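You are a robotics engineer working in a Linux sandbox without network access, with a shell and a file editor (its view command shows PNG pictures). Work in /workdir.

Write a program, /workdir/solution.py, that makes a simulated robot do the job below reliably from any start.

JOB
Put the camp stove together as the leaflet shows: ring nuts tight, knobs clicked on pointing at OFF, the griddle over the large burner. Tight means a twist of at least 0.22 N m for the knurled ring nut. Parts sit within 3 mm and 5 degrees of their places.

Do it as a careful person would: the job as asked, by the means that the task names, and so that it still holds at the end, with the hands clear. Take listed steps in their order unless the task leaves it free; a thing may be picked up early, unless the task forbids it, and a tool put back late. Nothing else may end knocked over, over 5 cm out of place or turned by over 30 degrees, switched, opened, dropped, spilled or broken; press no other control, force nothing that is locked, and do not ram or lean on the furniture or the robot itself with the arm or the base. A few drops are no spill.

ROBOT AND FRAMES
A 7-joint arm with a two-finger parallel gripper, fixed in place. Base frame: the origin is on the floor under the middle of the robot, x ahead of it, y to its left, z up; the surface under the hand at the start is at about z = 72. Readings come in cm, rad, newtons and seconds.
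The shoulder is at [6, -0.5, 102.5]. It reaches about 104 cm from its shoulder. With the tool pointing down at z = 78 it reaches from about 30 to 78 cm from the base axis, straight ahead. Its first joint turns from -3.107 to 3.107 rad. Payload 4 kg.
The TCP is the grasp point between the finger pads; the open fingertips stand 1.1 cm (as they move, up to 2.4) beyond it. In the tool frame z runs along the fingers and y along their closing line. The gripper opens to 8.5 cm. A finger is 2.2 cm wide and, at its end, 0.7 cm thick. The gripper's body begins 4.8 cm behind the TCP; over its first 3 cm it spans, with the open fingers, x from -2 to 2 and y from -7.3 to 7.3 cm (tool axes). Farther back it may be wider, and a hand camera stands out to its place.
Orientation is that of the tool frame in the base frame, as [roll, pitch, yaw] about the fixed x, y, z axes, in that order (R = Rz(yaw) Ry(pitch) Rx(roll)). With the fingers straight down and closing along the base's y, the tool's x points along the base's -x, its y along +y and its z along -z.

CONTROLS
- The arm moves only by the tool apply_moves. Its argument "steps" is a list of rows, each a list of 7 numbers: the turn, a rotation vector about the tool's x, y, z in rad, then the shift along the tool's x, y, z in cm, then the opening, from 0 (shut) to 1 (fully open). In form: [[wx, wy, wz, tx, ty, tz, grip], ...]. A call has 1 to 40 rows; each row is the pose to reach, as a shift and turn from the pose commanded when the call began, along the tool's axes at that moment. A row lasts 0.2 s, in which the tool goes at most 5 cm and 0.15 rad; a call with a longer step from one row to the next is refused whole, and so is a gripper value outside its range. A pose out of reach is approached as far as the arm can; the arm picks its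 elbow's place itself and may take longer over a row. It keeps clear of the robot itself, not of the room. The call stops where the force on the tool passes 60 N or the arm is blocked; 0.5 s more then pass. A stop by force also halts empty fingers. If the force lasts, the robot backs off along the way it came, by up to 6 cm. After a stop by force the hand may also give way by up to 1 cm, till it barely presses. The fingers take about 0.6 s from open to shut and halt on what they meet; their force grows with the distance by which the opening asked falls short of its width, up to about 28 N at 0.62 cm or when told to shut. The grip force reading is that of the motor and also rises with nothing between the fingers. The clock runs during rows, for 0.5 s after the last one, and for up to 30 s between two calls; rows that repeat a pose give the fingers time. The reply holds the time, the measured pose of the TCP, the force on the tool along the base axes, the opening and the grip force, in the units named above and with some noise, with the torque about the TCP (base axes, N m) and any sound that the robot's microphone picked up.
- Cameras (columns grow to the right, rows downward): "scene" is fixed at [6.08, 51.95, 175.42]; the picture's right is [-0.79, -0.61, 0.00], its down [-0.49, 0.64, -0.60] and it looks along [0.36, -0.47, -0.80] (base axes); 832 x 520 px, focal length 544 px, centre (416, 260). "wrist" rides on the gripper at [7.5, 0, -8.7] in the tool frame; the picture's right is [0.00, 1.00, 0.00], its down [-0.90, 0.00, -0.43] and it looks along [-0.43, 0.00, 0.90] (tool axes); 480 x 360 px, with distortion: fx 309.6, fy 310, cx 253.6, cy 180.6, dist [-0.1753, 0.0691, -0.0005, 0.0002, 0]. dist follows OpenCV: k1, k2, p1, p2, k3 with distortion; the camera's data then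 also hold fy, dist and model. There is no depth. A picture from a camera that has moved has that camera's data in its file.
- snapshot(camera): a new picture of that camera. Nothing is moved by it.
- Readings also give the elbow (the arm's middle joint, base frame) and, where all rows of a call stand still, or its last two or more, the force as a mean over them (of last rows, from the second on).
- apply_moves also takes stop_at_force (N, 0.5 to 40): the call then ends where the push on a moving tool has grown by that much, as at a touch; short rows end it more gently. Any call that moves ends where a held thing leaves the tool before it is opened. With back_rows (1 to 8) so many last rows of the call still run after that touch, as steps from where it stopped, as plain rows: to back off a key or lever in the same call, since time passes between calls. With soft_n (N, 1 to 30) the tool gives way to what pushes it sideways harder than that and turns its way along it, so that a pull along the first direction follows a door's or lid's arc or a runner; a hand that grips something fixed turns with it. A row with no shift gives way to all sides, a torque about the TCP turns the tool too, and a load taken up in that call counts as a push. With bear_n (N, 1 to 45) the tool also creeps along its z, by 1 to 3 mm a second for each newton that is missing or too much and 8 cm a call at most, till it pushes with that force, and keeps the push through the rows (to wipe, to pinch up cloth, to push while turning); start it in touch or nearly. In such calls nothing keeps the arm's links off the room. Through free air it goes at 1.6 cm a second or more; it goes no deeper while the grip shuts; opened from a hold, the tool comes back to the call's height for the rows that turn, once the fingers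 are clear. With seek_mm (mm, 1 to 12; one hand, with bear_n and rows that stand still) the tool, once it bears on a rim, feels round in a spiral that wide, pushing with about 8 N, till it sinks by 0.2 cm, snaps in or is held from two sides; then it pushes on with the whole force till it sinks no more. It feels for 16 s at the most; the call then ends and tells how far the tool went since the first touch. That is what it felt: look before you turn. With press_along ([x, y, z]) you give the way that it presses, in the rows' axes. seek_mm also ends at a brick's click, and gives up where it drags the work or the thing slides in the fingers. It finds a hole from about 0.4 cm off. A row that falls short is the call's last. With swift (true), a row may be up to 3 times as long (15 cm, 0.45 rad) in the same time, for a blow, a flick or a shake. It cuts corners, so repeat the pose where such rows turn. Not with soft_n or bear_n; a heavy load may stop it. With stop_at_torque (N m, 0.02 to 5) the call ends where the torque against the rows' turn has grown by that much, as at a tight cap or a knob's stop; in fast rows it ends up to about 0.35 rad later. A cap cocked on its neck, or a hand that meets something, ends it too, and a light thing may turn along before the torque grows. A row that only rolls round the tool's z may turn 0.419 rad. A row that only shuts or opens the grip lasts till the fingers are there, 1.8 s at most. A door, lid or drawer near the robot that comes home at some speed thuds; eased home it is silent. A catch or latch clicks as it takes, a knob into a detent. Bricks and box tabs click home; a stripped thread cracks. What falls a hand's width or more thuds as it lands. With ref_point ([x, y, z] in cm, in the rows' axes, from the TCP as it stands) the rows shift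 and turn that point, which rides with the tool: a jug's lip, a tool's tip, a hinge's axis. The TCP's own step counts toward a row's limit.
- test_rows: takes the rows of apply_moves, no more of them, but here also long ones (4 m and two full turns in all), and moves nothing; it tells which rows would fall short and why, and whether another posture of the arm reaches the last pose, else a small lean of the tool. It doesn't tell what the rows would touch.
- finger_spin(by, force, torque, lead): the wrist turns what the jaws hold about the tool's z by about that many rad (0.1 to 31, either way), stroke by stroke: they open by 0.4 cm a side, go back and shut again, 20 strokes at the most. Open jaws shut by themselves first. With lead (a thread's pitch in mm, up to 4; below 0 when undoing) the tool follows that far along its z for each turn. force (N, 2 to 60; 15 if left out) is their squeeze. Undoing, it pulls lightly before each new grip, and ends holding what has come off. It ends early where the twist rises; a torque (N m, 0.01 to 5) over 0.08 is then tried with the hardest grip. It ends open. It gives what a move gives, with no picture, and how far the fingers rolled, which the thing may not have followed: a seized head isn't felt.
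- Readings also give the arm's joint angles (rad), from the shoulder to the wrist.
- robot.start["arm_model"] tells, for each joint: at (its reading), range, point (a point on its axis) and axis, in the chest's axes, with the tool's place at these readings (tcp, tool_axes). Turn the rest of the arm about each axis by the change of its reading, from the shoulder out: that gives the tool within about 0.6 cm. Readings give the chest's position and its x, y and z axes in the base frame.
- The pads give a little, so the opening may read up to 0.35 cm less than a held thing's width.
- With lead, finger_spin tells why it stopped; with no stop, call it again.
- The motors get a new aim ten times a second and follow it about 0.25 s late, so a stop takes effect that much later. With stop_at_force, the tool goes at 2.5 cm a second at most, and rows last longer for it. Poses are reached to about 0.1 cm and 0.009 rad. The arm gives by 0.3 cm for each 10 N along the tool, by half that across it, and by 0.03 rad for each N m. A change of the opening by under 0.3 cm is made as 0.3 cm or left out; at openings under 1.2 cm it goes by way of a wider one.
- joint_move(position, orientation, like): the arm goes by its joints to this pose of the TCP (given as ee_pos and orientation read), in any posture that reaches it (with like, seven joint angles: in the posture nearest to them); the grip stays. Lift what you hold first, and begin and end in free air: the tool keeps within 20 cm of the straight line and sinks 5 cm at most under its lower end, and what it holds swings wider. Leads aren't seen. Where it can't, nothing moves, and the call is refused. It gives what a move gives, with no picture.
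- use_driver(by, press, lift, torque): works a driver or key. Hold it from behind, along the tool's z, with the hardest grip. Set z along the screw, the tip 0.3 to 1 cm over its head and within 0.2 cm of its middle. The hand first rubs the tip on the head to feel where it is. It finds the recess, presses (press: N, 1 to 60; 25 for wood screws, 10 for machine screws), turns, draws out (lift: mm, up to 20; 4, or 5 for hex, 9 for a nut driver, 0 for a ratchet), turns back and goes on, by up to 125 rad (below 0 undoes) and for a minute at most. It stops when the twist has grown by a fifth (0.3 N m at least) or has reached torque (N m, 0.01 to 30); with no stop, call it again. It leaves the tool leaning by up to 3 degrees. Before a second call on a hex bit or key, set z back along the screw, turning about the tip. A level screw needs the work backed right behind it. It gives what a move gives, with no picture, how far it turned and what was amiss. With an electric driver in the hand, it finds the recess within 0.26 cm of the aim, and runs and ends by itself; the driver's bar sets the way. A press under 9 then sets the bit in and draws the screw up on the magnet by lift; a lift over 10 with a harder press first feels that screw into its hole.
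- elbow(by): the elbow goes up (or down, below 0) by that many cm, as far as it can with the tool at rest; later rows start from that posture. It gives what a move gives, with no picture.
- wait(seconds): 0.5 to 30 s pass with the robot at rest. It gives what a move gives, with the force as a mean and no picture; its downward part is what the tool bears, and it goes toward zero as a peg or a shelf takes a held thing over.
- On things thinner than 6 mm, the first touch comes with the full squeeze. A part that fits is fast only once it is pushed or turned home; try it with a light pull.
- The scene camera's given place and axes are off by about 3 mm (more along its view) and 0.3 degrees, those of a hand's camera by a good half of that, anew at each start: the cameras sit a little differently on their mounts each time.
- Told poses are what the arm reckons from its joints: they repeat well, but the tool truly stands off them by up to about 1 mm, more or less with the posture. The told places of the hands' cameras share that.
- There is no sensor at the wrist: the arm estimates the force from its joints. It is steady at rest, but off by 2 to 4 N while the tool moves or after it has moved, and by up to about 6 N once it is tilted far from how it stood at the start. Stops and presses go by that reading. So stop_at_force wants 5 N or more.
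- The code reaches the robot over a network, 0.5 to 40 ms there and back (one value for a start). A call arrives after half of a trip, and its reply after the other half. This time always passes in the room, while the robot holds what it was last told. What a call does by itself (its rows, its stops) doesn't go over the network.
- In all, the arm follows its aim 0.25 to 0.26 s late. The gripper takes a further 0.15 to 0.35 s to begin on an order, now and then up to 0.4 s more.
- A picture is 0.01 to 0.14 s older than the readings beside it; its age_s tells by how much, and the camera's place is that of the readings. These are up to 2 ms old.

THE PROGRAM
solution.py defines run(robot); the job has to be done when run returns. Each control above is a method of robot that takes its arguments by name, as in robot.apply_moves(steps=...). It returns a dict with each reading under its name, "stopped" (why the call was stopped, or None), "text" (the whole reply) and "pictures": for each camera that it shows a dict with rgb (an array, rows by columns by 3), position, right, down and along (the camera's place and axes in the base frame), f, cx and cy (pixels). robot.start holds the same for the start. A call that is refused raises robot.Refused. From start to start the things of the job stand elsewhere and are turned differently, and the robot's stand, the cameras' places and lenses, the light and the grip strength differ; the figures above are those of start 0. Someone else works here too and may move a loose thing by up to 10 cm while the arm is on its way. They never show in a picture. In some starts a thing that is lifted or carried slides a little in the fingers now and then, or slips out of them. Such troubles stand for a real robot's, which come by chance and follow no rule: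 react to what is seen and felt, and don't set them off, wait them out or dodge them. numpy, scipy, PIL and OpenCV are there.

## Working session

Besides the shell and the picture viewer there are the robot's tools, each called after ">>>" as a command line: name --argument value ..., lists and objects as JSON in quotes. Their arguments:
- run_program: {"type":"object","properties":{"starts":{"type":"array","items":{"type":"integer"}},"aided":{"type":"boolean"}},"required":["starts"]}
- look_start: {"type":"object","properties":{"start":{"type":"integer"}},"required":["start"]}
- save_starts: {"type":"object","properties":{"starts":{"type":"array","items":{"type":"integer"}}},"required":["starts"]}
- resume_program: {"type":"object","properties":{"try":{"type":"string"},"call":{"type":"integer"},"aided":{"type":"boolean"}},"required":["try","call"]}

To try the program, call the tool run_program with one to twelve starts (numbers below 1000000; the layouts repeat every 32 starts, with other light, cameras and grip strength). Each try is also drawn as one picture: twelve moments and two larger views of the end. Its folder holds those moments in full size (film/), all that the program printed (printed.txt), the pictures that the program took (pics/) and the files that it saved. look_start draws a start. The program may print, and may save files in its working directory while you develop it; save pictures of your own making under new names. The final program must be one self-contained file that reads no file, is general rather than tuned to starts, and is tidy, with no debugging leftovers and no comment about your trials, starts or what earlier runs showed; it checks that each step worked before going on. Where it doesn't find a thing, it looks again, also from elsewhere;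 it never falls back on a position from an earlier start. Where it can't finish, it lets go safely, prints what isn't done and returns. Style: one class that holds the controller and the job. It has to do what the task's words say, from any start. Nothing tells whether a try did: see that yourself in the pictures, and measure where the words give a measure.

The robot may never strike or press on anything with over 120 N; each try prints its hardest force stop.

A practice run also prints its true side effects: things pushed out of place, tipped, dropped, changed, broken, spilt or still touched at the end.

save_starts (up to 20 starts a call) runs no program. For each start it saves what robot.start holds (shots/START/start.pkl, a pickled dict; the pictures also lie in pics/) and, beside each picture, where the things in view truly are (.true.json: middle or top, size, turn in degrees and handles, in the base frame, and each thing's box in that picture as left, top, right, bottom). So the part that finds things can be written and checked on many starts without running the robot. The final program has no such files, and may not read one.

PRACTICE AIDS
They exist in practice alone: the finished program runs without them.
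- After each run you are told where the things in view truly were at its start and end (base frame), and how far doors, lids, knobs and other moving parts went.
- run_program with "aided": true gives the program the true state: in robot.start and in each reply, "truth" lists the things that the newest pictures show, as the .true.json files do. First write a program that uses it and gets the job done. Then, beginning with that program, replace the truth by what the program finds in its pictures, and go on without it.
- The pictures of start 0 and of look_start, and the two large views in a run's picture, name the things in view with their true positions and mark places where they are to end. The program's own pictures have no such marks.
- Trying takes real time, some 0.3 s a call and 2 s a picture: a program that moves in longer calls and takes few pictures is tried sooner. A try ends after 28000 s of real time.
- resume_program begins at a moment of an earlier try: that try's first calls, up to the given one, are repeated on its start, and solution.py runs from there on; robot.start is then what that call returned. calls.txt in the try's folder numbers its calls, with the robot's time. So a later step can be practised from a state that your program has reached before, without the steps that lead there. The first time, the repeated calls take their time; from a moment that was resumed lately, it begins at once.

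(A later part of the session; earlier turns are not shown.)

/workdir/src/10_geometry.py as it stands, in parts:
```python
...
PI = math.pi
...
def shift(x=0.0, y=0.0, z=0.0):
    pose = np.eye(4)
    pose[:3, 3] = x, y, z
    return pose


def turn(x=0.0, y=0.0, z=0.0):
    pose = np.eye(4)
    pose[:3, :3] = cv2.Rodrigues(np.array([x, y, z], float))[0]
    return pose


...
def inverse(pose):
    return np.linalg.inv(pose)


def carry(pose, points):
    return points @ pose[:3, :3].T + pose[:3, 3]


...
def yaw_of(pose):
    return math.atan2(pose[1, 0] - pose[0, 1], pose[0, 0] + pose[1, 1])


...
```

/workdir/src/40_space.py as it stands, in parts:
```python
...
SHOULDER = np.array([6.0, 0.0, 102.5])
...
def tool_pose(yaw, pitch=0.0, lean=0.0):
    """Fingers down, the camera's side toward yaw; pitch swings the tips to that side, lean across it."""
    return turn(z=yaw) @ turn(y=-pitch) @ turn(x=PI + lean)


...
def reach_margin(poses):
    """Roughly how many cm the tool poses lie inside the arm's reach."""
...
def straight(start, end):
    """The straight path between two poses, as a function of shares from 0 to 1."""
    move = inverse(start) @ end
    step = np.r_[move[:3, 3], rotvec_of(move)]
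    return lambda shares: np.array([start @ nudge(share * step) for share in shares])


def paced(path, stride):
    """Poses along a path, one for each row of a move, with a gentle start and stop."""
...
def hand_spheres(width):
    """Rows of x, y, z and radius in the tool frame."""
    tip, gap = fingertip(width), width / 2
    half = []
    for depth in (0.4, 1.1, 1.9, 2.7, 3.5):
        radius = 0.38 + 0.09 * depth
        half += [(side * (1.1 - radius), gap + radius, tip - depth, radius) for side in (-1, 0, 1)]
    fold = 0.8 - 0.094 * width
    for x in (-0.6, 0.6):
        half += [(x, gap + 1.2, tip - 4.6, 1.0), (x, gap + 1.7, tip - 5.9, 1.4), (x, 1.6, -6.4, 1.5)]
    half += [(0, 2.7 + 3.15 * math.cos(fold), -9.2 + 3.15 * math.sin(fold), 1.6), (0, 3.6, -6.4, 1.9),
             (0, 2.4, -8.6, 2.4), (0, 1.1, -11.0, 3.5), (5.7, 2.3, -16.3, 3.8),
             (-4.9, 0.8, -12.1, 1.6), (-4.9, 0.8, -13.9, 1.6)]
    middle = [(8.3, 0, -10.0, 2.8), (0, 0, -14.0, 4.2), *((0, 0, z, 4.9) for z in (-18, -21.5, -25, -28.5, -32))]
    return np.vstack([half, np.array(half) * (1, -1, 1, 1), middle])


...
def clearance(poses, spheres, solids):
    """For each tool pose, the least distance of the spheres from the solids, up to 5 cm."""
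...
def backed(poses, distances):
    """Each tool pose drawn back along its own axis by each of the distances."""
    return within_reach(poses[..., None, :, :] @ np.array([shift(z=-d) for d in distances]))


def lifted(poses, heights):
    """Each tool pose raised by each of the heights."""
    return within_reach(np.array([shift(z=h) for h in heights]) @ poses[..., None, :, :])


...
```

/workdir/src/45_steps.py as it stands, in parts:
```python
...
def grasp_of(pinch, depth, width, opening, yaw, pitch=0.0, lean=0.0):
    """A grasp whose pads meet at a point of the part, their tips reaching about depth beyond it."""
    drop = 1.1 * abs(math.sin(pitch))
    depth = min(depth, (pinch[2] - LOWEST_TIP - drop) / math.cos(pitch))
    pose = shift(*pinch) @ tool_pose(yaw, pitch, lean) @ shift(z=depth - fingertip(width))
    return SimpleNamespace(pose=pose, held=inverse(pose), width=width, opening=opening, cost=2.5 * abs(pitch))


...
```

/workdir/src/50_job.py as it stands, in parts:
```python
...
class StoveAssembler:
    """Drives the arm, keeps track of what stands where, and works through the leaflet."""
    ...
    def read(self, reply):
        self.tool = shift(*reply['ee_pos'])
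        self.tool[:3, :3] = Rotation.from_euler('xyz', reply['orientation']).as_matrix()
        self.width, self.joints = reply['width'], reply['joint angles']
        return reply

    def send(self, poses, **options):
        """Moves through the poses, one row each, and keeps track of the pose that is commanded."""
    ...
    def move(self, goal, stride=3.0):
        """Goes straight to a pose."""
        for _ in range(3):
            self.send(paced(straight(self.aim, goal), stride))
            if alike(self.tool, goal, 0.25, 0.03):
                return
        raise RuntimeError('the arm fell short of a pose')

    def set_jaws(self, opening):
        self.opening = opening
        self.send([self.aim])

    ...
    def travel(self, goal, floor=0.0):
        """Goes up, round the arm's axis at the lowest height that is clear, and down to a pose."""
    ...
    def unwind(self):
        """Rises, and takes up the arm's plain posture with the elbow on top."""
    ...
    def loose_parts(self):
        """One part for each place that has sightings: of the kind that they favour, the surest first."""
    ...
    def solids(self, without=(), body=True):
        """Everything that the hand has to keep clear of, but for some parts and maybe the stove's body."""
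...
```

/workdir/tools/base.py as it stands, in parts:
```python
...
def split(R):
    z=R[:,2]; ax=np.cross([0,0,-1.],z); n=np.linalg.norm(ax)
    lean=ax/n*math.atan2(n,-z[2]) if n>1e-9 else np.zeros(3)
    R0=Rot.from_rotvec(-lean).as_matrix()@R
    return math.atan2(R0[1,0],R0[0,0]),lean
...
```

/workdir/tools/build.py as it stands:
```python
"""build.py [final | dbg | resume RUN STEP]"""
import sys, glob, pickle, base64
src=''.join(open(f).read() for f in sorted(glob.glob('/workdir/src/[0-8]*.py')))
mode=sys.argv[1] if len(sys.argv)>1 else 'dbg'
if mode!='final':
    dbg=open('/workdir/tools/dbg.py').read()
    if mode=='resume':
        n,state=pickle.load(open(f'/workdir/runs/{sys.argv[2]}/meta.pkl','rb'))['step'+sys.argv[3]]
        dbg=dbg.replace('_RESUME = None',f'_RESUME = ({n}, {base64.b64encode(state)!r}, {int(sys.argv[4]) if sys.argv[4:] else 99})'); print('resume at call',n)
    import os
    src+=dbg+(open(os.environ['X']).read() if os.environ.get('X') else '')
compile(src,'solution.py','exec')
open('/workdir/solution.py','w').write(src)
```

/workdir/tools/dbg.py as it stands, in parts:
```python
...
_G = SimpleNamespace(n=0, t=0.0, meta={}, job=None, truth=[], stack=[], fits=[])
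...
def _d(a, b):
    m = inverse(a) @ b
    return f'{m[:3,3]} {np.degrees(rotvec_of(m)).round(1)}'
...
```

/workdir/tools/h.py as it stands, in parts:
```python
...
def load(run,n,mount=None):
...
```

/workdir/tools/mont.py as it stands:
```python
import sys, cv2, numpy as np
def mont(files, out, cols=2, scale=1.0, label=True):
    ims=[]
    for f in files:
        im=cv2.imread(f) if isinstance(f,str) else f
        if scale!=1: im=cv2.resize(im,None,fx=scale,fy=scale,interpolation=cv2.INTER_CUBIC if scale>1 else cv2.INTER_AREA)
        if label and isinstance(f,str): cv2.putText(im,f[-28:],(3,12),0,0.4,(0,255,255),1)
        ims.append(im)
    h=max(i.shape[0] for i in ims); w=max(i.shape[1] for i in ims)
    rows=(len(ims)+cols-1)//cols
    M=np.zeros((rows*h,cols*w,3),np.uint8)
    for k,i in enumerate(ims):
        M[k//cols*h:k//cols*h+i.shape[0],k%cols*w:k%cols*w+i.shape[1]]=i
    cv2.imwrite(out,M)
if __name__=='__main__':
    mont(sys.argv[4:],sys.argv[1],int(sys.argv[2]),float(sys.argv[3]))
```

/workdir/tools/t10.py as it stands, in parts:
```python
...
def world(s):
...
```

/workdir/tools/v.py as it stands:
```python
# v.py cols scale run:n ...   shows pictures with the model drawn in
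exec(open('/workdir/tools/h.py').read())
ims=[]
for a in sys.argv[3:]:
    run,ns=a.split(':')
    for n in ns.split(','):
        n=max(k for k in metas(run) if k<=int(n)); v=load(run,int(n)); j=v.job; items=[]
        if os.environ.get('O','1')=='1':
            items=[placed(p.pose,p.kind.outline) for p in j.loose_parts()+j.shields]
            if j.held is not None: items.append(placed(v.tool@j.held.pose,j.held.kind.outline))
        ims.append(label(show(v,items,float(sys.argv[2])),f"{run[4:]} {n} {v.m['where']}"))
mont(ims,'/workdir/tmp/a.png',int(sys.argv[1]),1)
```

View /workdir/start0/pics/000_scene.png

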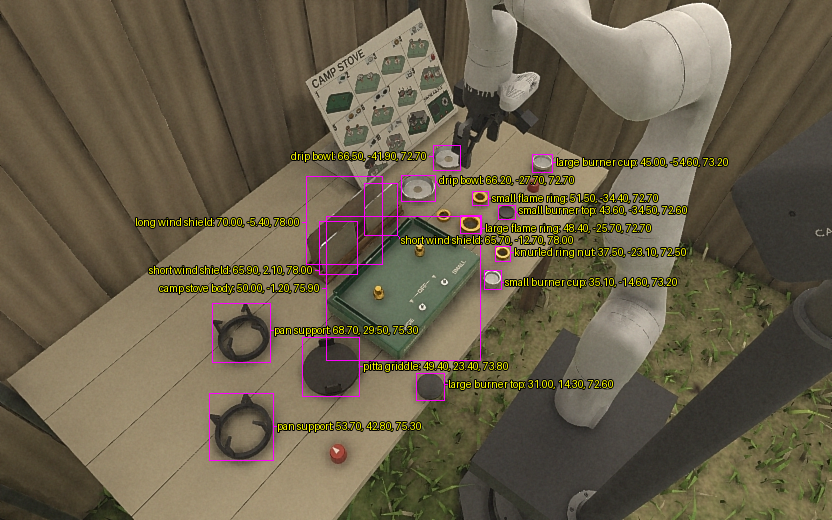

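```bash
cd /workdir; cat tools/t11.py tools/handbox.py tools/r2.py tools/k1.py; ls runs/011_start25 runs/011_start25/film; sed -n 1,400p runs/011_start25/log.txt | cut -c1-210 | grep -v "hold \|confirm\|follow\|plan" | head -120
```

```text
exec(open('tools/t10.py').read().split("if __name__")[0])
s=int(sys.argv[1]); j=world(s); xy=np.array([float(sys.argv[2]),float(sys.argv[3])])
p=min(j.loose_parts(),key=lambda p:np.hypot(*(p.pose[:2,3]-xy)))
G=grasps_for(p.kind); P=p.pose@np.array([g.pose for g in G]); mg=reach_margin(P); H=hand_spheres(G[0].opening); S=j.solids([p])
out=[]
for g,q,m in zip(G,P,mg):
    if m<0: continue
    ways=np.concatenate([backed(q,(0,1.5,3.5,6,9)),lifted(q,(3,7,11))])
    room=clearance(ways,H,S); w=room.argmin()
    k=int(np.argmin([clearance(ways[w],H[i:i+1],S) for i in range(len(H))]))
    out.append((room.min(),m,to_polar(q),room,H[k]))
for o in sorted(out,key=lambda o:-o[0])[:6]: print('room %.2f margin %.1f roll %.2f'%(o[0],o[1],o[2][3]),np.degrees(o[2][4:]).round(),o[3].round(1),o[4])
print([ (q.kind.name,(inverse(p.pose)@q.pose)[:2,3]) for q in j.loose_parts() if apart(q.pose,p.pose)<18])
import sys; sys.path.insert(0,'tools')
from geo import *
from mont import mont
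ims=[]
def box(x0,x1,y0,y1,z0,z1):
    c=[(x,y,z) for x in (x0,x1) for y in (y0,y1) for z in (z0,z1)]
    return [seg(a,b,25,0)[0] for i,a in enumerate(c) for b in c[i+1:] if sum(u!=w for u,w in zip(a,b))==1]
for s in (0,2,4,7,13,15,17,27):
    st=pickle.load(open(f'shots/{s}/start.pkl','rb'))
    v=V(dict(pic=st['pictures']['scene']))
    p=np.array(st['ee_pos']);R=Rot.from_euler('xyz',st['orientation']).as_matrix()
    cur=box(-2,2,-7.3,7.3,-7.8,-4.8)+box(5.5,9.5,-5,5,-12.5,-7.5)+[ring((0,0,z),4.7,50)[0] for z in (-14,-20)]
    cur=[c@R.T+p for c in cur]
    u=v.proj(p+R@[2,0,-8]).astype(int)
    im=draw(v,cur,3); im=cv2.copyMakeBorder(im,300,300,300,300,0)
    ims.append(im[u[1]*3+60:u[1]*3+540,u[0]*3+60:u[0]*3+540])
mont(ims,'tmp/a.png',4)
exec(open('/workdir/tools/h.py').read())
def prof(v,F,z,xr,ys,axis=0):
    a,b=np.meshgrid(np.linspace(*xr,30),ys); P=np.stack([a,b,0*a+z],-1) if axis==0 else np.stack([b,a,0*a+z],-1)
    g=sample(v.tone,project(v,carry(F,P))).mean((1,2)); d=np.gradient(g)
    pk=[i for i in range(2,len(d)-2) if abs(d[i])>=abs(d[i-1]) and abs(d[i])>abs(d[i+1]) and abs(d[i])>0.004]
    return [(round(float(ys[i]),2),int(d[i]*1000)) for i in pk]
F=standing(67.9,-5.35,72,math.radians(-91))
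for n,xr in ((379,(-13,-12)),(379,(-1.5,1.5)),(398,(-2.5,1.5)),(400,(-2,1.5)),(415,(8,12)),(417,(-12,-8)),(419,(-10,-2)),(421,(-6,0))):
    print(n,xr,prof(load('011_start0',n),F,2.8,xr,np.arange(-4.5,4.5,.02)))
for n in (377,379,398,415,417):
    print(n,'x',prof(load('011_start0',n),F,2.8,(-1,0.5),np.arange(-15,-12,.02),1),prof(load('011_start0',n),F,2.8,(-1,0),np.arange(12,15,.02),1))
exec(open('/workdir/tools/h.py').read())
for run in sys.argv[1:]:
    M=metas(run); steps=pickle.load(open(f'runs/{run}/meta.pkl','rb'))
    for k in (12,13):
        a=steps[f'step{k}'][0]; b=steps.get(f'step{k+1}',(a+14,))[0]; out=[]
        for n in M:
            if not a<n<=b: continue
            v=load(run,n); j=v.job; w=v.m['where']
            if j.held is not None: P=v.tool@j.held.pose
            elif 'seat' in w: P=j.stove@leaflet_steps()[k].seat@turn(z=PI/2)
            else: continue
            f=fit([v],KNOB.marks,P,(.3,.3,0,0,0,.2),3.)
            ref=j.stove@turn(z=PI/2) if 'put_on' in w else P
            out.append(f"{n} {w[-6:]} m{f.match:.2f} yaw {math.degrees(wrap(yaw_of(f.pose)-yaw_of(ref))):.1f} d{(inverse(P)@f.pose)[:2,3]}")
        print(run[4:],k,' | '.join(out))
runs/011_start25:
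calls.txt
film
film.png
log.txt
meta.pkl
pics
printed.txt
solution.py

runs/011_start25/film:
00_0s.png
01_28s.png
02_46s.png
03_83s.png
04_103s.png
05_130s.png
06_218s.png
07_381s.png
08_575s.png
09_712s.png
10_833s.png
11_1001s.png
[  29   44.1] furniture 0.67 0.68
[  41   68.5] calibrate [0.73, 0.9, 0.9]
[  41   68.5] survey cpu 16 stove [34.11 42.01 77.  ] -41.8 mount [ 0.01 -0.01 -0.11] [-0.1 -0.1 -0.1] rack [48.94 58.2 ] -29 leaflet [80.97 33.74] -41
[  41   68.5]     15 [('ring nut', 51.9, 31.0), ('large flame ring', 50.6, 18.9), ('knob', 67.3, 12.5), ('small burner cup', 48.4, 9.2), ('drip bowl', 71.7, 31.4), ('small burner top', 74.0, 18.5), ('small flam
[  41   68.5] STEP 0 drip bowl
[  55  103.1]   press 6.0 gap -0.18 xy [0.03 0.01] stopped [-0.3, -1.4, 2.0]
[  58  106.0]   seat m0.80 s0.89 [-0.04  0.07  0.02] [-0.2 -0.3  0. ] TRUE d[-0.08  0.06 -0.  ] tilt 0 yaw 80.0/33
[  58  106.0] STEP 1 drip bowl
[  72  128.3]   press 6.0 gap -0.25 xy [0.   0.07] no stop [-0.5, -1.6, 3.8]
[  75  131.6]   seat m0.84 s0.89 [ 0.08 -0.04  0.02] [ 0.3  0.1 -0. ] TRUE d[ 0.04 -0.04 -0.  ] tilt 0 yaw -90.0/-42
[  75  131.6] STEP 2 ring nut
[  89  151.9]   press 6.0 gap 0.90 xy [ 0.07 -0.07] stopped [0.1, -1.0, 0.6]
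[  92  217.5] spin 15.533 [29.77, 48.03, 80.56] [0.08, 0.13, -0.12]
[  93  278.1] spin 12.566 [29.74, 47.94, 80.33] [0.14, 0.38, -0.02]
[  94  342.7] STOP finger_spin the twist at the wrist rose to the torque asked for w 4.92 F [0.1, -0.6, 0.4]
[  94  342.7] spin 9.652 [29.81, 47.94, 80.12] [0.16, 0.12, -0.12]
[  96  344.5]   seat m0.83 s1.00 [ 0.02 -0.01 -0.05] [-0.2 -0.2 -0. ] TRUE d[ 11.96 -33.11  -5.35] tilt 0 yaw 40.0/48
[  96  344.5] STEP 3 ring nut
[ 106  358.6] SLIP ring nut tool [41.96, 25.9, 82.94] since grip 4.4 moved [ 0.37 11.18  8.29]
[ 106  358.6] STOP apply_moves stopped in row 11: the held thing left the tool; the commanded pose is now the measured one w 2.6 F [0.3, -0.7, -0.2]
[ 106  358.6] MISHAP in put_on : a move was stopped: stopped in row 11: the held thing left the tool; the commanded pose is now the measured one | []
[ 128  392.2]   press 6.0 gap 0.92 xy [-0.02  0.06] stopped [1.9, -1.1, 0.8]
[ 131  459.5] spin 16.005 [40.5, 38.32, 80.58] [0.29, 0.14, 0.01]
[ 132  520.1] spin 13.09 [40.48, 38.41, 80.36] [0.15, 0.22, -0.04]
[ 133  574.7] STOP finger_spin the twist at the wrist rose to the torque asked for w 4.92 F [2.3, -1.2, -0.2]
[ 133  574.7] spin 8.762 [40.51, 38.34, 80.15] [0.13, 0.41, 0.01]
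[ 135  576.4]   seat m0.82 s1.00 [-0.03  0.02 -0.04] [-0.1 -0.1 -0. ] TRUE d[ 0.02  0.1  -0.05] tilt 0 yaw 4.0/-27
[ 135  576.4] STEP 4 large burner cup
[ 149  598.2]   press 6.0 gap 0.04 xy [ 0.02 -0.05] stopped [1.1, -0.6, -0.1]
[ 152  601.1]   seat m0.78 s1.00 [-0.02  0.04  0.01] [-0.7 -0.4  0. ] TRUE d[-0.04  0.07 -0.  ] tilt 1 yaw -24.0/63
[ 152  601.1] STEP 5 small burner cup
[ 166  622.0]   press 6.0 gap 0.06 xy [ 0.01 -0.01] stopped [0.7, 0.0, 0.7]
[ 169  624.8]   seat m0.79 s1.00 [0.02 0.   0.02] [ 0.3  0.9 -0. ] TRUE d[ 0.05  0.08 -0.  ] tilt 1 yaw -10.0/48
[ 169  624.8] STEP 6 large flame ring
[ 183  645.8]   press 6.0 gap 0.02 xy [0.07 0.07] stopped [1.1, -0.2, -0.1]
[ 186  648.6]   seat m0.86 s1.00 [ 0.03  0.09 -0.01] [-0.6  0.6 -0. ] TRUE d[ 0.01  0.18 -0.  ] tilt 1 yaw 40.0/48
[ 186  648.6] STEP 7 small flame ring
[ 200  669.2]   press 6.0 gap -0.01 xy [0.06 0.05] stopped [1.1, -0.6, 0.8]
[ 203  672.0]   seat m0.84 s1.00 [-0.    0.04  0.06] [-0.3  1.1  0. ] TRUE d[-0.04  0.14 -0.  ] tilt 1 yaw -7.0/33
[ 203  672.0] STEP 8 large burner top
[ 217  692.2]   press 6.0 gap 0.09 xy [ 0.   -0.05] stopped [1.6, 0.1, 0.7]
[ 220  695.0]   seat m0.72 s1.00 [ 0.01 -0.02  0.02] [-0.6 -0.   0. ] TRUE d[-0.04 -0.03 -0.03] tilt 1 yaw -82.0/-27
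[ 220  695.0] STEP 9 small burner top
[ 250  742.4]   press 6.0 gap -0.08 xy [-0.03  0.04] stopped [-0.4, -0.3, 0.6]
[ 253  745.2]   seat m0.75 s1.00 [ 0.15  0.05 -0.04] [ 0.   0.3 -0. ] TRUE d[ 0.07  0.19 -0.03] tilt 1 yaw 52.0/33
[ 253  745.2] STEP 10 pan support
[ 268  768.8]   press 6.0 gap 0.05 xy [ 0.02 -0.08] stopped [0.8, -1.1, -3.7]
[ 271  771.9]   seat m0.62 s1.00 [-0.    0.08  0.05] [ 0.1  0.  -0.2] TRUE d[ 0.01  0.11 -0.  ] tilt 0 yaw -132.0/3
[ 271  771.9] STEP 11 pan support
[ 286  795.1]   press 6.0 gap 0.29 xy [-0.1   0.04] stopped [-1.2, -1.5, -2.3]
[ 289  798.0]   seat m0.64 s1.00 [0.08 0.01 0.04] [-0.1 -0.   0.1] TRUE d[ 0.06  0.16 -0.  ] tilt 0 yaw -42.0/3
[ 289  798.0] STEP 12 knob
[ 303  822.7]   press 6.0 gap 0.15 xy [ 0.03 -0.02] stopped [0.1, -1.9, 0.5]
[ 304  825.2] HEARD snap put_on/press_down
[ 304  825.2]   press 28.0 gap -0.32 xy [ 0.05 -0.  ] no stop [-1.1, -6.7, 21.1]
[ 308  829.6]   seat m0.92 s1.00 [-0.03 -0.06  0.  ] [ 0.1  0.1 -3.2] 
[ 308  829.6] STEP 13 knob
[ 322  853.2]   press 6.0 gap 0.14 xy [ 0.01 -0.02] stopped [1.6, -1.4, 0.2]
[ 323  855.8] HEARD snap put_on/press_down
[ 323  855.8]   press 28.0 gap -0.38 xy [0.05 0.08] no stop [-1.8, -4.4, 21.8]
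[ 327  860.0]   seat m0.91 s1.00 [0.02 0.04 0.02] [ 0.1 -0.1 -0.1] 
[ 327  860.0] STEP 14 griddle
[ 341  880.5]   press 6.0 gap 0.01 xy [-0.03 -0.01] stopped [0.2, -1.0, -1.2]
[ 344  883.3]   seat m0.77 s0.94 [-0.02 -0.01 -0.01] [-0.  -0.3  0.4] TRUE d[-0.04  0.07 -0.  ] tilt 0 yaw -41.0/48
[ 344  883.3] STEP 15 short wind shield
[ 348  890.0]   shield m0.71 s1.00 [-0.02 -0.14  0.01] [-1.2 -0.  -0. ] [ 0.08 -0.14  0.01] [-1.2 -0.  -0. ] TRUE d[-0.1  -0.06 -0.01] tilt 2 yaw -29.0/-29
[ 354  898.4] MISHAP in pick : the fingers met something on their way to the short wind shield | ['m0.70 s0.96 [-0.01 -0.21  0.02] [-1.1 -0.   0. ]', 'm0.70 s1.00 [-0.03 -0.23  0.01] [-1.3  0.  -0.3]']
[ 360  908.2]   shield m0.88 s0.92 [-0.01  0.06  0.02] [ 0.6 -0.   0.3] [-0.01 -0.34  0.02] [ 0.6 -0.   0.3] TRUE d[ 0.14  0.26 -0.09] tilt 0 yaw -29.0/-29
[ 373  931.7]   press 12.0 gap 0.08 xy [0.07 0.05] no stop [2.4, 1.6, 8.4]
[ 377  935.7]   seat m0.66 s1.00 [-0.02 -0.26  0.01] [ 0.2  0.1 -0.3] TRUE d[-0.14  0.14 -0.  ] tilt 2 yaw -132.0/-132
[ 377  935.7] STEP 16 short wind shield
[ 381  941.1]   shield m0.79 s1.00 [ 0.05 -0.29  0.05] [-1.9 -0.   0.5] [ 0.15 -0.89  0.05] [-1.9 -0.   0.5] TRUE d[ 0.13  0.24 -0.05] tilt 0 yaw -29.0/-29
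[ 394  965.9]   press 12.0 gap -0.01 xy [0.   0.01] no stop [-0.4, 0.1, 6.8]
[ 398  969.9]   seat m0.83 s1.00 [ 0.  0. -0.] [ 0.2 -0.   0.8] TRUE d[ 0.09  0.01 -0.  ] tilt 2 yaw 48.0/48
[ 398  969.9] STEP 17 long wind shield
[ 402  975.5]   shield m0.68 s1.00 [ 0.15 -0.32  0.04] [-1.3  0.   0.3] [ 0.05 -0.92  0.04] [-1.3  0.   0.3] TRUE d[ 0.03  0.11 -0.04] tilt 0 yaw -29.0/-29
[ 415  994.8]   press 12.0 gap 0.10 xy [0.05 0.11] no stop [0.5, -1.1, 8.2]
[ 419  999.2]   seat m0.80 s0.76 [-0.01  0.02  0.03] [ 0.  -0.1 -0.1] TRUE d[-0.01  0.11 -0.  ] tilt 0 yaw -42.0/-42
[ 420 1001.2] END fitted 18 cpu 42
```

```bash
cd /workdir; cat > tools/x_probe.py <<'EOF'

def run(robot):
    j = _G.job = StoveAssembler(robot)
    j.unwind(); j.set_jaws(1.0)
    def at(x, y, z, yaw): return shift(x, y, z) @ tool_pose(math.radians(yaw))
    def probe(x0, y, z, yaw, far=16):
        j.move(at(x0, y, z, yaw))
        r = j.send([at(x0 + d, y, z, yaw) for d in np.arange(0.4, far, 0.4)], stop_at_force=6.0)
        x = j.tool[0, 3]
        j.move(at(x - 1.5, y, z, yaw))
        return x, r['stopped'] is not None
    j.travel(at(16, 42, 84, 180))
    xa, _ = probe(16, 42, 72.5, 180); j.move(at(16, 42, 84, 180))
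    j.travel(at(16, 32, 84, 180))
    xb, _ = probe(16, 32, 72.5, 180)
    tilt = math.degrees(math.atan2(xa - xb, 10)); edge = xb + 1.1
    print('edge', xa, xb, tilt, 'width', j.width)
    for side in (0, 35, 65, 90, 135, 180):
        yaw = 180 - side - tilt
        j.move(at(edge - 6, 32, 80, 180 - max(side - 45, 0) - tilt)); j.move(at(edge - 6, 32, 80, yaw))
        x, out = edge - 3.5, []
        for depth in (-1, 3, 5, 6, 7, 8, 9, 10, 11, 12, 14):
            x0 = x - (2.0 if side < 100 and depth > 3 else 3.0 if side < 100 else 7.0)
            x0 = max(x0, edge - 14)
            j.move(at(x0, 32, j.aim[2, 3], yaw))
            x, hit = probe(x0, 32, 72 - depth, yaw, 12)
            out.append((depth, round(edge - x, 2)) if hit else (depth, None))
        print(side, [(d, v and float(v)) for d, v in out])
        j.move(at(x - 2, 32, 80, yaw))
EOF
X=tools/x_probe.py python3 tools/build.py dbg; grep -h SLIP runs/*/log.txt | cut -c1-200; grep -l "left the tool" runs/*/log.txt runs/*/printed.txt
```

```text
[ 106  358.6] SLIP ring nut tool [41.96, 25.9, 82.94] since grip 4.4 moved [ 0.37 11.18  8.29]
runs/011_start25/log.txt
runs/010_start12/printed.txt
runs/010_start25/printed.txt
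runs/011_start25/printed.txt
```

>>> run_program --starts '[0]'

```text
start 0: the program crashed; ended at 77 s after 42 calls; force stops 0; side effects: none; picture: runs/015_start0/film.png
truly, at the start (base frame, cm): camp stove body middle [50.0, -1.2, 75.9], turned -90.0 degrees; drip bowl middle [66.2, -27.7, 72.7], turned 151.0 degrees; large burner cup middle [45.0, -54.6, 73.2], turned -125.0 degrees; large flame ring middle [48.4, -25.7, 72.7], turned -71.0 degrees; large burner top middle [31.0, 14.3, 72.6], turned 157.0 degrees; pan support middle [68.7, 29.5, 75.3], turned -106.0 degrees; drip bowl middle [66.5, -41.9, 72.7], turned 92.0 degrees; small burner cup middle [35.1, -14.6, 73.2], turned 138.0 degrees; small flame ring middle [51.5, -34.4, 72.7], turned 13.0 degrees; small burner top middle [43.6, -34.5, 72.6], turned -7.0 degrees; pan support middle [53.7, 42.8, 75.3], turned 164.0 degrees; short wind shield middle [65.9, 2.1, 78.0], turned -91.0 degrees; short wind shield middle [65.7, -12.7, 78.0], turned -91.0 degrees; long wind shield middle [70.0, -5.4, 78.0], turned -91.0 degrees; pitta griddle middle [49.4, 23.4, 73.8], turned -130.0 degrees; knurled ring nut middle [37.5, -23.1, 72.5], turned -63.0 degrees
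truly, at the end (base frame, cm): camp stove body middle [50.0, -1.2, 75.9], turned -90.0 degrees; drip bowl middle [66.2, -27.7, 72.7], turned 151.0 degrees; large burner cup middle [45.0, -54.6, 73.2], turned -125.0 degrees; large flame ring middle [48.4, -25.7, 72.7], turned -71.0 degrees; large burner top middle [31.0, 14.3, 72.6], turned 157.0 degrees; pan support middle [68.7, 29.5, 75.3], turned -106.0 degrees; drip bowl middle [66.5, -41.9, 72.7], turned 92.0 degrees; small flame ring middle [51.5, -34.4, 72.7], turned 13.0 degrees; small burner top middle [43.6, -34.5, 72.6], turned -7.0 degrees; pan support middle [53.7, 42.8, 75.3], turned 164.0 degrees; short wind shield middle [65.9, 2.1, 78.0], turned -91.0 degrees; short wind shield middle [65.7, -12.7, 78.0], turned -91.0 degrees; long wind shield middle [70.0, -5.4, 78.0], turned -91.0 degrees; pitta griddle middle [49.4, 23.4, 73.8], turned -130.0 degrees; knurled ring nut middle [37.5, -23.1, 72.5], turned -63.0 degrees; control knob middle [42.8, -46.6, 73.1], turned 16.0 degrees
edge 28.89 28.91 -0.11459140623778354 width 0.92
Traceback (most recent call last):
  File "solution.py", line 1451, in run
    x, hit = probe(x0, 32, 72 - depth, yaw, 12)
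             ~~~~~^^^^^^^^^^^^^^^^^^^^^^^^^^^^^
  File "solution.py", line 1432, in probe
    j.move(at(x0, y, z, yaw))
    ~~~~~~^^^^^^^^^^^^^^^^^^^
  File "solution.py", line 889, in move
    raise RuntimeError('the arm fell short of a pose')
RuntimeError: the arm fell short of a pose
```

```bash
cd /workdir; tail -12 runs/015_start0/calls.txt | cut -c1-260; grep -h "left the tool" runs/010_*/printed.txt | cut -c1-200
```

```text
31 66.1 s apply_moves
32 67.0 s apply_moves
33 68.9 s apply_moves
34 69.8 s apply_moves
35 70.5 s apply_moves
36 71.5 s apply_moves
37 73.5 s apply_moves
38 74.4 s apply_moves
39 75.2 s apply_moves
40 75.9 s apply_moves
41 76.7 s apply_moves
42 77.4 s apply_moves
[  54   94.2] STOP apply_moves stopped in row 4: the held thing left the tool; the commanded pose is now the measured one w 0.0 F [-0.3, 0.4, 0.2]
[  54   94.2] MISHAP in put_on : a move was stopped: stopped in row 4: the held thing left the tool; the commanded pose is now the measured one | []
RuntimeError: a move was stopped: stopped in row 4: the held thing left the tool; the commanded pose is now the measured one
[ 147  585.1] STOP apply_moves stopped in row 5: the held thing left the tool; the commanded pose is now the measured one w 0.92 F [1.9, -0.7, -0.1]
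[ 147  585.1] MISHAP in put_on : a move was stopped: stopped in row 5: the held thing left the tool; the commanded pose is now the measured one | []
RuntimeError: a move was stopped: stopped in row 5: the held thing left the tool; the commanded pose is now the measured one
```

View /workdir/runs/015_start0/film/11_77s.png

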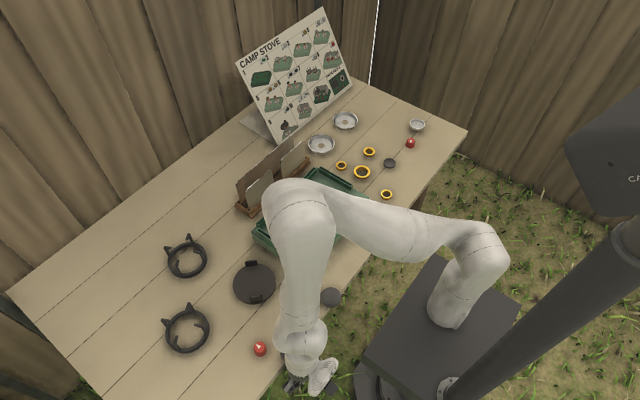

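```bash
cd /workdir; sed -i 's/16, 42/18, 56/g; s/16, 32/18, 48/g; s/, 32, /, 48, /g; s/xa - xb, 10/xa - xb, 8/' tools/x_probe.py; sed -i 's/^        print(side, /        print(side, /' tools/x_probe.py; X=tools/x_probe.py python3 tools/build.py dbg; grep -n "48\|56" tools/x_probe.py
```

```text
12:    j.travel(at(18, 56, 84, 180))
13:    xa, _ = probe(18, 56, 72.5, 180); j.move(at(18, 56, 84, 180))
14:    j.travel(at(18, 48, 84, 180))
15:    xb, _ = probe(18, 48, 72.5, 180)
20:        j.move(at(edge - 6, 48, 80, 180 - max(side - 45, 0) - tilt)); j.move(at(edge - 6, 48, 80, yaw))
25:            j.move(at(x0, 48, j.aim[2, 3], yaw))
26:            x, hit = probe(x0, 48, 72 - depth, yaw, 12)
29:        j.move(at(x - 2, 48, 80, yaw))
```

>>> run_program --starts '[0]'

```text
start 0: the program crashed; ended at 75 s after 42 calls; force stops 0; side effects: none; picture: runs/016_start0/film.png
truly, at the start (base frame, cm): camp stove body middle [50.0, -1.2, 75.9], turned -90.0 degrees; drip bowl middle [66.2, -27.7, 72.7], turned 151.0 degrees; large burner cup middle [45.0, -54.6, 73.2], turned -125.0 degrees; large flame ring middle [48.4, -25.7, 72.7], turned -71.0 degrees; large burner top middle [31.0, 14.3, 72.6], turned 157.0 degrees; pan support middle [68.7, 29.5, 75.3], turned -106.0 degrees; drip bowl middle [66.5, -41.9, 72.7], turned 92.0 degrees; small burner cup middle [35.1, -14.6, 73.2], turned 138.0 degrees; small flame ring middle [51.5, -34.4, 72.7], turned 13.0 degrees; small burner top middle [43.6, -34.5, 72.6], turned -7.0 degrees; pan support middle [53.7, 42.8, 75.3], turned 164.0 degrees; short wind shield middle [65.9, 2.1, 78.0], turned -91.0 degrees; short wind shield middle [65.7, -12.7, 78.0], turned -91.0 degrees; long wind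 shield middle [70.0, -5.4, 78.0], turned -91.0 degrees; pitta griddle middle [49.4, 23.4, 73.8], turned -130.0 degrees; knurled ring nut middle [37.5, -23.1, 72.5], turned -63.0 degrees
truly, at the end (base frame, cm): camp stove body middle [50.0, -1.2, 75.9], turned -90.0 degrees; drip bowl middle [66.2, -27.7, 72.7], turned 151.0 degrees; large burner cup middle [45.0, -54.6, 73.2], turned -125.0 degrees; large flame ring middle [48.4, -25.7, 72.7], turned -71.0 degrees; large burner top middle [31.0, 14.3, 72.6], turned 157.0 degrees; pan support middle [68.7, 29.5, 75.3], turned -106.0 degrees; drip bowl middle [66.5, -41.9, 72.7], turned 92.0 degrees; small burner cup middle [35.1, -14.6, 73.2], turned 138.0 degrees; small flame ring middle [51.5, -34.4, 72.7], turned 13.0 degrees; small burner top middle [43.6, -34.5, 72.6], turned -7.0 degrees; pan support middle [53.7, 42.8, 75.3], turned 164.0 degrees; short wind shield middle [65.9, 2.1, 78.0], turned -91.0 degrees; short wind shield middle [65.7, -12.7, 78.0], turned -91.0 degrees; long wind shield middle [70.0, -5.4, 78.0], turned -91.0 degrees; pitta griddle middle [49.4, 23.4, 73.8], turned -130.0 degrees; knurled ring nut middle [37.5, -23.1, 72.5], turned -63.0 degrees
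edge 28.89 28.91 -0.1432391503683035 width 0.92
Traceback (most recent call last):
  File "solution.py", line 1451, in run
    x, hit = probe(x0, 48, 72 - depth, yaw, 12)
             ~~~~~^^^^^^^^^^^^^^^^^^^^^^^^^^^^^
  File "solution.py", line 1432, in probe
    j.move(at(x0, y, z, yaw))
    ~~~~~~^^^^^^^^^^^^^^^^^^^
  File "solution.py", line 889, in move
    raise RuntimeError('the arm fell short of a pose')
RuntimeError: the arm fell short of a pose
```

```bash
cd /workdir; python3 - <<'EOF'
s=open('tools/x_probe.py').read()
s=s.replace("""        j.move(at(x0, y, z, yaw))
        r = j.send""","""        try: j.move(at(x0, y, z, yaw))
        except RuntimeError: print('short', x0, z, yaw, j.tool[:3, 3], _d(at(x0, y, z, yaw), j.tool), j.joints); return j.tool[0, 3], False
        r = j.send""").replace("x = j.tool[0, 3]\n        j.move(at(x - 1.5, y, z, yaw))","x = j.tool[0, 3]\n        j.send([at(x - 1.5, y, z, yaw)])")
s=s.replace("j.move(at(x0, 48, j.aim[2, 3], yaw))","j.send(paced(straight(j.aim, at(x0, 48, j.aim[2, 3], yaw)), 3.0))")
open('tools/x_probe.py','w').write(s)
EOF
X=tools/x_probe.py python3 tools/build.py dbg
```

```text
(no output)
```

>>> run_program --starts '[0]'

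```text
start 0: the program crashed; ended at 202 s after 151 calls; force stops 2, the hardest at 66 N; side effects: none; picture: runs/017_start0/film.png
truly, at the start (base frame, cm): camp stove body middle [50.0, -1.2, 75.9], turned -90.0 degrees; drip bowl middle [66.2, -27.7, 72.7], turned 151.0 degrees; large burner cup middle [45.0, -54.6, 73.2], turned -125.0 degrees; large flame ring middle [48.4, -25.7, 72.7], turned -71.0 degrees; large burner top middle [31.0, 14.3, 72.6], turned 157.0 degrees; pan support middle [68.7, 29.5, 75.3], turned -106.0 degrees; drip bowl middle [66.5, -41.9, 72.7], turned 92.0 degrees; small burner cup middle [35.1, -14.6, 73.2], turned 138.0 degrees; small flame ring middle [51.5, -34.4, 72.7], turned 13.0 degrees; small burner top middle [43.6, -34.5, 72.6], turned -7.0 degrees; pan support middle [53.7, 42.8, 75.3], turned 164.0 degrees; short wind shield middle [65.9, 2.1, 78.0], turned -91.0 degrees; short wind shield middle [65.7, -12.7, 78.0], turned -91.0 degrees; long wind shield middle [70.0, -5.4, 78.0], turned -91.0 degrees; pitta griddle middle [49.4, 23.4, 73.8], turned -130.0 degrees; knurled ring nut middle [37.5, -23.1, 72.5], turned -63.0 degrees
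truly, at the end (base frame, cm): camp stove body middle [50.0, -1.2, 75.9], turned -90.0 degrees; drip bowl middle [66.2, -27.7, 72.7], turned 151.0 degrees; large burner cup middle [45.0, -54.6, 73.2], turned -125.0 degrees; large flame ring middle [48.4, -25.7, 72.7], turned -71.0 degrees; large burner top middle [31.0, 14.3, 72.6], turned 157.0 degrees; pan support middle [68.7, 29.5, 75.3], turned -106.0 degrees; drip bowl middle [66.5, -41.9, 72.7], turned 92.0 degrees; small burner cup middle [35.1, -14.6, 73.2], turned 138.0 degrees; small flame ring middle [51.5, -34.4, 72.7], turned 13.0 degrees; small burner top middle [43.6, -34.5, 72.6], turned -7.0 degrees; pan support middle [53.7, 42.8, 75.3], turned 164.0 degrees; short wind shield middle [65.9, 2.1, 78.0], turned -91.0 degrees; short wind shield middle [65.7, -12.7, 78.0], turned -91.0 degrees; long wind shield middle [70.0, -5.4, 78.0], turned -91.0 degrees; pitta griddle middle [49.4, 23.4, 73.8], turned -130.0 degrees; knurled ring nut middle [37.5, -23.1, 72.5], turned -63.0 degrees
edge 28.91 28.9 0.07161968708945927 width 0.92
short 26.03 63 179.92838031291055 [26.19 48.08 63.63] [-0.16  0.08 -0.63] [-0.4 -0.9  0. ] [0.899, 1.157, -0.476, 1.56, 0.822, 0.625, 1.325]
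short 24.19 62 179.92838031291055 [25.46 48.23 63.69] [-1.27  0.23 -1.69] [-0.1 -0.4  0. ] [0.904, 1.157, -0.485, 1.557, 0.813, 0.635, 1.323]
0 [(-1, 1.11), (3, 1.52), (5, 1.68), (6, 1.84), (7, 1.9), (8, 1.97), (9, None), (10, None), (11, 5.27), (12, 5.27), (14, 5.35)]
35 [(-1, 1.61), (3, 3.25), (5, 3.97), (6, 4.55), (7, 4.52), (8, 4.58), (9, 5.2), (10, 5.29), (11, 5.2), (12, 5.34), (14, 5.21)]
65 [(-1, 1.92), (3, 4.09), (5, 5.35), (6, 5.96), (7, 6.22), (8, 6.17), (9, 6.21), (10, 5.03), (11, 4.08), (12, 3.78), (14, 3.62)]
Traceback (most recent call last):
  File "solution.py", line 1455, in run
    j.move(at(x - 2, 48, 80, yaw))
    ~~~~~~^^^^^^^^^^^^^^^^^^^^^^^^
  File "solution.py", line 886, in move
    self.send(paced(straight(self.aim, goal), stride))
    ~~~~~~~~~^^^^^^^^^^^^^^^^^^^^^^^^^^^^^^^^^^^^^^^^^
  File "solution.py", line 1403, in _sd
    def _sd(self, poses, **k): _G.goal = poses[-1]; return _send(self, poses, **k)
                                                           ~~~~~^^^^^^^^^^^^^^^^^^
  File "solution.py", line 879, in send
    raise RuntimeError(f"a move was stopped: {reply['stopped']}")
RuntimeError: a move was stopped: stopped in row 6: the force on the tool passed its limit at 60 N (the readings are from after the stop); the commanded pose is now the measured one
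```

```bash
cd /workdir; python3 - <<'EOF'
s=open('src/40_space.py').read()
s=s.replace("""             (-4.9, 0.8, -12.1, 1.6), (-4.9, 0.8, -13.9, 1.6)]
""","""             *((x, y, -8.8, 0.55) for x, y in ((-4.85, 0.4), (-4.85, 1.15), (-4.0, 1.15), (-3.1, 1.15))),
             *((-4.3, 0.6, z, 1.2) for z in (-9.7, -11.0, -12.3, -13.6))]
""")
open('src/40_space.py','w').write(s)
EOF
cat > tools/t12.py <<'EOF'
exec(open('/workdir/tools/h.py').read())
H=hand_spheres(0.92)
M={0:[(-1, 1.11), (3, 1.52), (5, 1.68), (6, 1.84), (7, 1.9), (8, 1.97), (11, 5.27), (12, 5.27), (14, 5.35)],
35:[(-1, 1.61), (3, 3.25), (5, 3.97), (6, 4.55), (7, 4.52), (8, 4.58), (9, 5.2), (10, 5.29), (11, 5.2), (12, 5.34), (14, 5.21)],
65:[(-1, 1.92), (3, 4.09), (5, 5.35), (6, 5.96), (7, 6.22), (8, 6.17), (9, 6.21), (10, 5.03), (11, 4.08), (12, 3.78), (14, 3.62)]}
for a,L in M.items():
    d=np.array([-math.cos(math.radians(a)),math.sin(math.radians(a))]); o=[]
    for dep,v in L:
        best=0
        for z in np.linspace(-dep,-dep+2.0,9):
            r2=H[:,3]**2-(H[:,2]-z)**2; ok=r2>0
            if ok.any(): best=max(best,(H[ok,:2]@d+np.sqrt(r2[ok])).max())
        o.append(f'{dep}:{v}/{best:.2f}')
    print(a,*o)
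EOF
python3 tools/t12.py; time python3 tools/t10.py | cut -c1-150
```

```text
0 -1:1.11/1.10 3:1.52/1.91 5:1.68/2.00 6:1.84/2.05 7:1.9/2.10 8:1.97/2.32 11:5.27/5.50 12:5.27/5.50 14:5.35/5.50
35 -1:1.61/1.52 3:3.25/3.04 5:3.97/3.35 6:4.55/4.04 7:4.52/4.51 8:4.58/4.51 9:5.2/5.18 10:5.29/5.18 11:5.2/5.14 12:5.34/5.07 14:5.21/5.07
65 -1:1.92/1.59 3:4.09/3.52 5:5.35/4.55 6:5.96/5.73 7:6.22/6.20 8:6.17/6.20 9:6.21/6.20 10:5.03/5.95 11:4.08/4.54 12:3.78/4.50 14:3.62/4.35
4 pan support r81 roll 0.5 [ -0. -20.] cost grasp 2.6 pick 0.8 place 0.0
4 pan support r87 roll -0.4 [ -0. -36.] cost grasp 1.6 pick 0.1 place 0.0
4 long wind shield r74 roll 1.5 [-6.  0.] cost grasp 1.6 pick 0.5 place 0.1
8 drip bowl r77 roll -0.6 [22. -0.] cost grasp 0.0 pick 2.4 place 0.0
11 drip bowl r77 roll -0.7 [22.  0.] cost grasp 0.0 pick 1.1 place 0.0
19 FAIL there is no way to take the drip bowl [88.  13.7] [-10.6  11.8]
25 long wind shield r74 roll -1.4 [ 6. -0.] cost grasp 1.6 pick 0.5 place 0.1
real	1m29.413s
user	1m26.900s
sys	0m2.147s
```

```bash
cd /workdir; python3 - <<'EOF'
s=open('src/40_space.py').read()
old=s[s.index("    fold = 0.8 - 0.094 * width"):s.index("             *((x, y, -8.8, 0.55)")]
new='''    fold = 0.8 - 0.094 * width
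    knuckle = np.array([gap + 2.1, tip - 6.0])
    crank = np.array([2.7 + 3.15 * math.cos(fold), -9.2 + 3.15 * math.sin(fold)])
    for x in (-0.6, 0.6):
        half += [(x, gap + 1.3, tip - 4.6, 1.0), (x, *knuckle, 1.35), (x, 1.6, -6.4, 1.5)]
    half += [(0, *crank, 1.6), (0, *(knuckle + crank) / 2, 1.7), (0, 3.6, -6.4, 1.9),
             (0, 2.4, -8.6, 2.2), (0, 0.6, -11.0, 3.4), (5.7, 2.3, -16.3, 3.8),
'''
open('src/40_space.py','w').write(s.replace(old,new))
EOF
python3 tools/t12.py
cat > tools/t13.py <<'EOF'
exec(open('tools/t10.py').read().split("if __name__")[0])
s=int(sys.argv[1]); j=world(s); xy=np.array([float(sys.argv[2]),float(sys.argv[3])])
p=min(j.loose_parts(),key=lambda p:np.hypot(*(p.pose[:2,3]-xy)))
print('rack yaw',math.degrees(yaw_of(j.rack)),'shoulder in rack',carry(inverse(j.rack),SHOULDER))
S=j.solids([p]); H=hand_spheres(1.3)
for lean in (0,8,15,21.5,28,35):
  o=[]
  for pitch in np.radians((-18,-12,-6,0,6,12,18,24,30,36)):
    G=[]
    for yaw,side in itertools.product(np.arange(48)*PI/24,(-1,1)):
        pinch = np.array([1.1 * math.sin(pitch), side * 4.04, 1.02 + abs(math.sin(pitch))])
        G.append(grasp_of(carry(turn(z=yaw), pinch), 0.5, 0.35, 1.3, yaw, pitch, -side * math.radians(lean)).pose)
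    P=p.pose@np.array(G); P=P[reach_margin(P)>=0]
    if not len(P): o.append('    -'); continue
    ways=np.concatenate([backed(P,(0,1.5,3.5,6,9)),lifted(P,(3,7,11))],1)
    o.append('%5.1f'%clearance(ways,H,S).min(1).max())
  print('%5.1f'%lean,*o)
EOF
python3 tools/t13.py 19 88 13.7; python3 tools/t13.py 8 80 -20 | head -0; python3 - <<'EOF'
import json
for s in (8,11,19):
    print(s,[(t['name'],t['centre'][:2]) for t in json.load(open(f'/workdir/shots/{s}/pics/000_scene.true.json'))['things'] if 'bowl' in t['name'] or 'long' in t['name']])
EOF
```

```text
0 -1:1.11/1.10 3:1.52/1.81 5:1.68/1.95 6:1.84/2.05 7:1.9/2.10 8:1.97/2.12 11:5.27/5.50 12:5.27/5.50 14:5.35/5.50
35 -1:1.61/1.52 3:3.25/3.17 5:3.97/3.85 6:4.55/4.04 7:4.52/4.51 8:4.58/4.51 9:5.2/5.18 10:5.29/5.18 11:5.2/5.14 12:5.34/5.07 14:5.21/5.07
65 -1:1.92/1.59 3:4.09/3.79 5:5.35/5.12 6:5.96/5.73 7:6.22/6.20 8:6.17/6.20 9:6.21/6.20 10:5.03/5.95 11:4.08/4.34 12:3.78/3.94 14:3.62/4.20
rack yaw -90.0 shoulder in rack [  3.1 -70.2  30.5]
  0.0     -     -     -     -     -     -     -   1.3   2.2   1.7
  8.0  -1.7     -     -     -     -     -   0.7   1.2   2.4   1.7
 15.0  -1.6  -1.2  -0.8  -1.2  -0.6  -0.6   0.6   1.1   2.4   1.8
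 21.5  -0.8  -1.0  -0.7  -0.7  -0.7  -0.4   0.0   2.3   2.2   1.9
 28.0  -0.3  -0.3  -0.3  -0.5  -0.5   0.2   1.2   2.2   1.9   1.7
 35.0  -0.2   0.0  -0.4  -0.1   0.6   1.4   2.4   2.1   1.4   1.3
8 [('drip bowl', [60.0, 58.7]), ('drip bowl', [67.6, 24.1]), ('long wind shield', [49.8, 54.5])]
11 [('drip bowl', [59.1, 60.2]), ('drip bowl', [75.3, 13.0]), ('long wind shield', [48.3, 55.4])]
19 [('drip bowl', [88.0, 13.7]), ('drip bowl', [75.4, -24.5]), ('long wind shield', [78.4, 3.1])]Exception ignored on flushing sys.stdout:
BrokenPipeError: [Errno 32] Broken pipe
```

```bash
cd /workdir; python3 tools/k1.py 011_start25 011_start0 011_start4 011_start12 | cut -c1-330; grep -h "knob" -A14 runs/011_start12/log.txt runs/011_start4/log.txt | grep "press\|MISHAP\|STEP" | cut -c1-150 | head -30
```

```text
start25 12 297 pick m0.98 yaw -0.5 d[-0.13  0.03] | 300 put_on m0.99 yaw -1.8 d[ 0.03 -0.02] | 302 put_on m0.99 yaw -1.8 d[ 0.03 -0.01] | 308 k_seat m0.98 yaw -3.7 d[-0.02 -0.03]
start25 13 316 pick m0.99 yaw 0.8 d[0.06 0.03] | 319 put_on m0.99 yaw 0.4 d[-0.04  0.06] | 321 put_on m0.99 yaw 0.4 d[-0.02  0.06] | 327 k_seat m0.98 yaw 0.4 d[0.01 0.02]
start0 12 292 pick m0.94 yaw -0.2 d[-0.01 -0.05] | 296 put_on m0.95 yaw 0.6 d[0.08 0.07] | 298 put_on m0.95 yaw 0.8 d[0.09 0.1 ] | 304 k_seat m0.91 yaw 0.1 d[-0.    0.03]
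start0 13 312 pick m0.95 yaw 0.3 d[-0.06 -0.08] | 315 put_on m0.97 yaw 0.1 d[-0.02 -0.04] | 317 put_on m0.97 yaw 0.3 d[-0.04 -0.01] | 322 k_seat m0.88 yaw 0.2 d[ 0.03 -0.02]
start4 12 263 pick m0.91 yaw 0.8 d[-0.05  0.02] | 266 put_on m0.96 yaw 1.0 d[ 0.19 -0.03] | 268 put_on m0.94 yaw 0.6 d[ 0.02 -0.05] | 274 k_seat m0.90 yaw 0.6 d[ 0.03 -0.  ]
start4 13 282 pick m0.97 yaw 1.3 d[-0.09  0.04] | 285 put_on m0.97 yaw -0.0 d[ 0.13 -0.05] | 287 put_on m0.97 yaw 0.0 d[ 0.12 -0.07]
start12 12 267 pick m0.99 yaw 0.0 d[0.2  0.01] | 270 put_on m0.99 yaw 0.2 d[-0.04  0.02] | 272 put_on m0.99 yaw -0.3 d[-0.03  0.01] | 278 k_seat m0.96 yaw -0.6 d[ 0.02 -0.05]
start12 13 286 pick m0.98 yaw -0.1 d[0.06 0.09] | 289 put_on m0.99 yaw -0.3 d[-0.02 -0.06] | 291 put_on m0.99 yaw -0.2 d[-0.01 -0.03] | 297 k_seat m0.98 yaw -0.2 d[ 0.   -0.07]
[  46   71.1] STEP 0 drip bowl
[  60  106.9]   press 6.0 gap 0.02 xy [-0.03  0.01] stopped [-0.8, -0.7, -1.0]
[  63  110.3] STEP 1 drip bowl
[ 259  758.7] STEP 12 knob
[ 273  781.7]   press 6.0 gap 0.15 xy [ 0.04 -0.  ] stopped [0.3, -0.6, 0.3]
[ 274  784.2] HEARD snap put_on/press_down
[ 274  784.2]   press 28.0 gap -0.16 xy [ 0.09 -0.06] no stop [-3.8, -4.0, 27.0]
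[ 278  788.4] STEP 13 knob
[ 292  814.3]   press 6.0 gap 0.15 xy [0.02 0.03] stopped [0.3, -0.9, 0.6]
[ 293  816.8] HEARD snap put_on/press_down
[ 293  816.8]   press 28.0 gap -0.20 xy [0.06 0.07] no stop [-3.4, -0.3, 26.7]
[ 297  821.0] STEP 14 griddle
[  41   69.1] STEP 0 drip bowl
[  55  103.7]   press 6.0 gap 0.05 xy [-0.02  0.09] stopped [1.9, -0.6, 1.5]
[  58  106.6] STEP 1 drip bowl
[ 253  741.8] STEP 12 knob
[ 269  767.3]   press 6.0 gap 0.04 xy [-0.02 -0.02] stopped [2.4, -1.5, 0.5]
[ 270  769.6] HEARD snap put_on/press_down
[ 270  769.6]   press 28.0 gap -0.13 xy [-0.05 -0.05] no stop [-3.1, -6.9, 21.9]
[ 274  773.8] STEP 13 knob
[ 288  796.2]   press 6.0 gap 0.76 xy [-0.08 -0.06] stopped [1.1, -0.7, 0.2]
[ 292  799.8]   press 6.0 gap 0.88 xy [-0.05  0.03] stopped [-0.2, -0.5, 1.6]
[ 297  803.7]   press 6.0 gap 1.33 xy [0.03 0.07] stopped [2.4, -0.9, 1.2]
[ 342  843.1] MISHAP in put_on : the knob does not go home | ['m0.76 s0.86 [35.79 41.2  75.56] [-3.1  4.7 44.8]', 'm0.81 s0.86 [27.97 41.18 78.67] [-7
```

```bash
cd /workdir; python3 tools/v.py 3 1 011_start25:346,348,351,353,400,405
```

```text
(no output)
```

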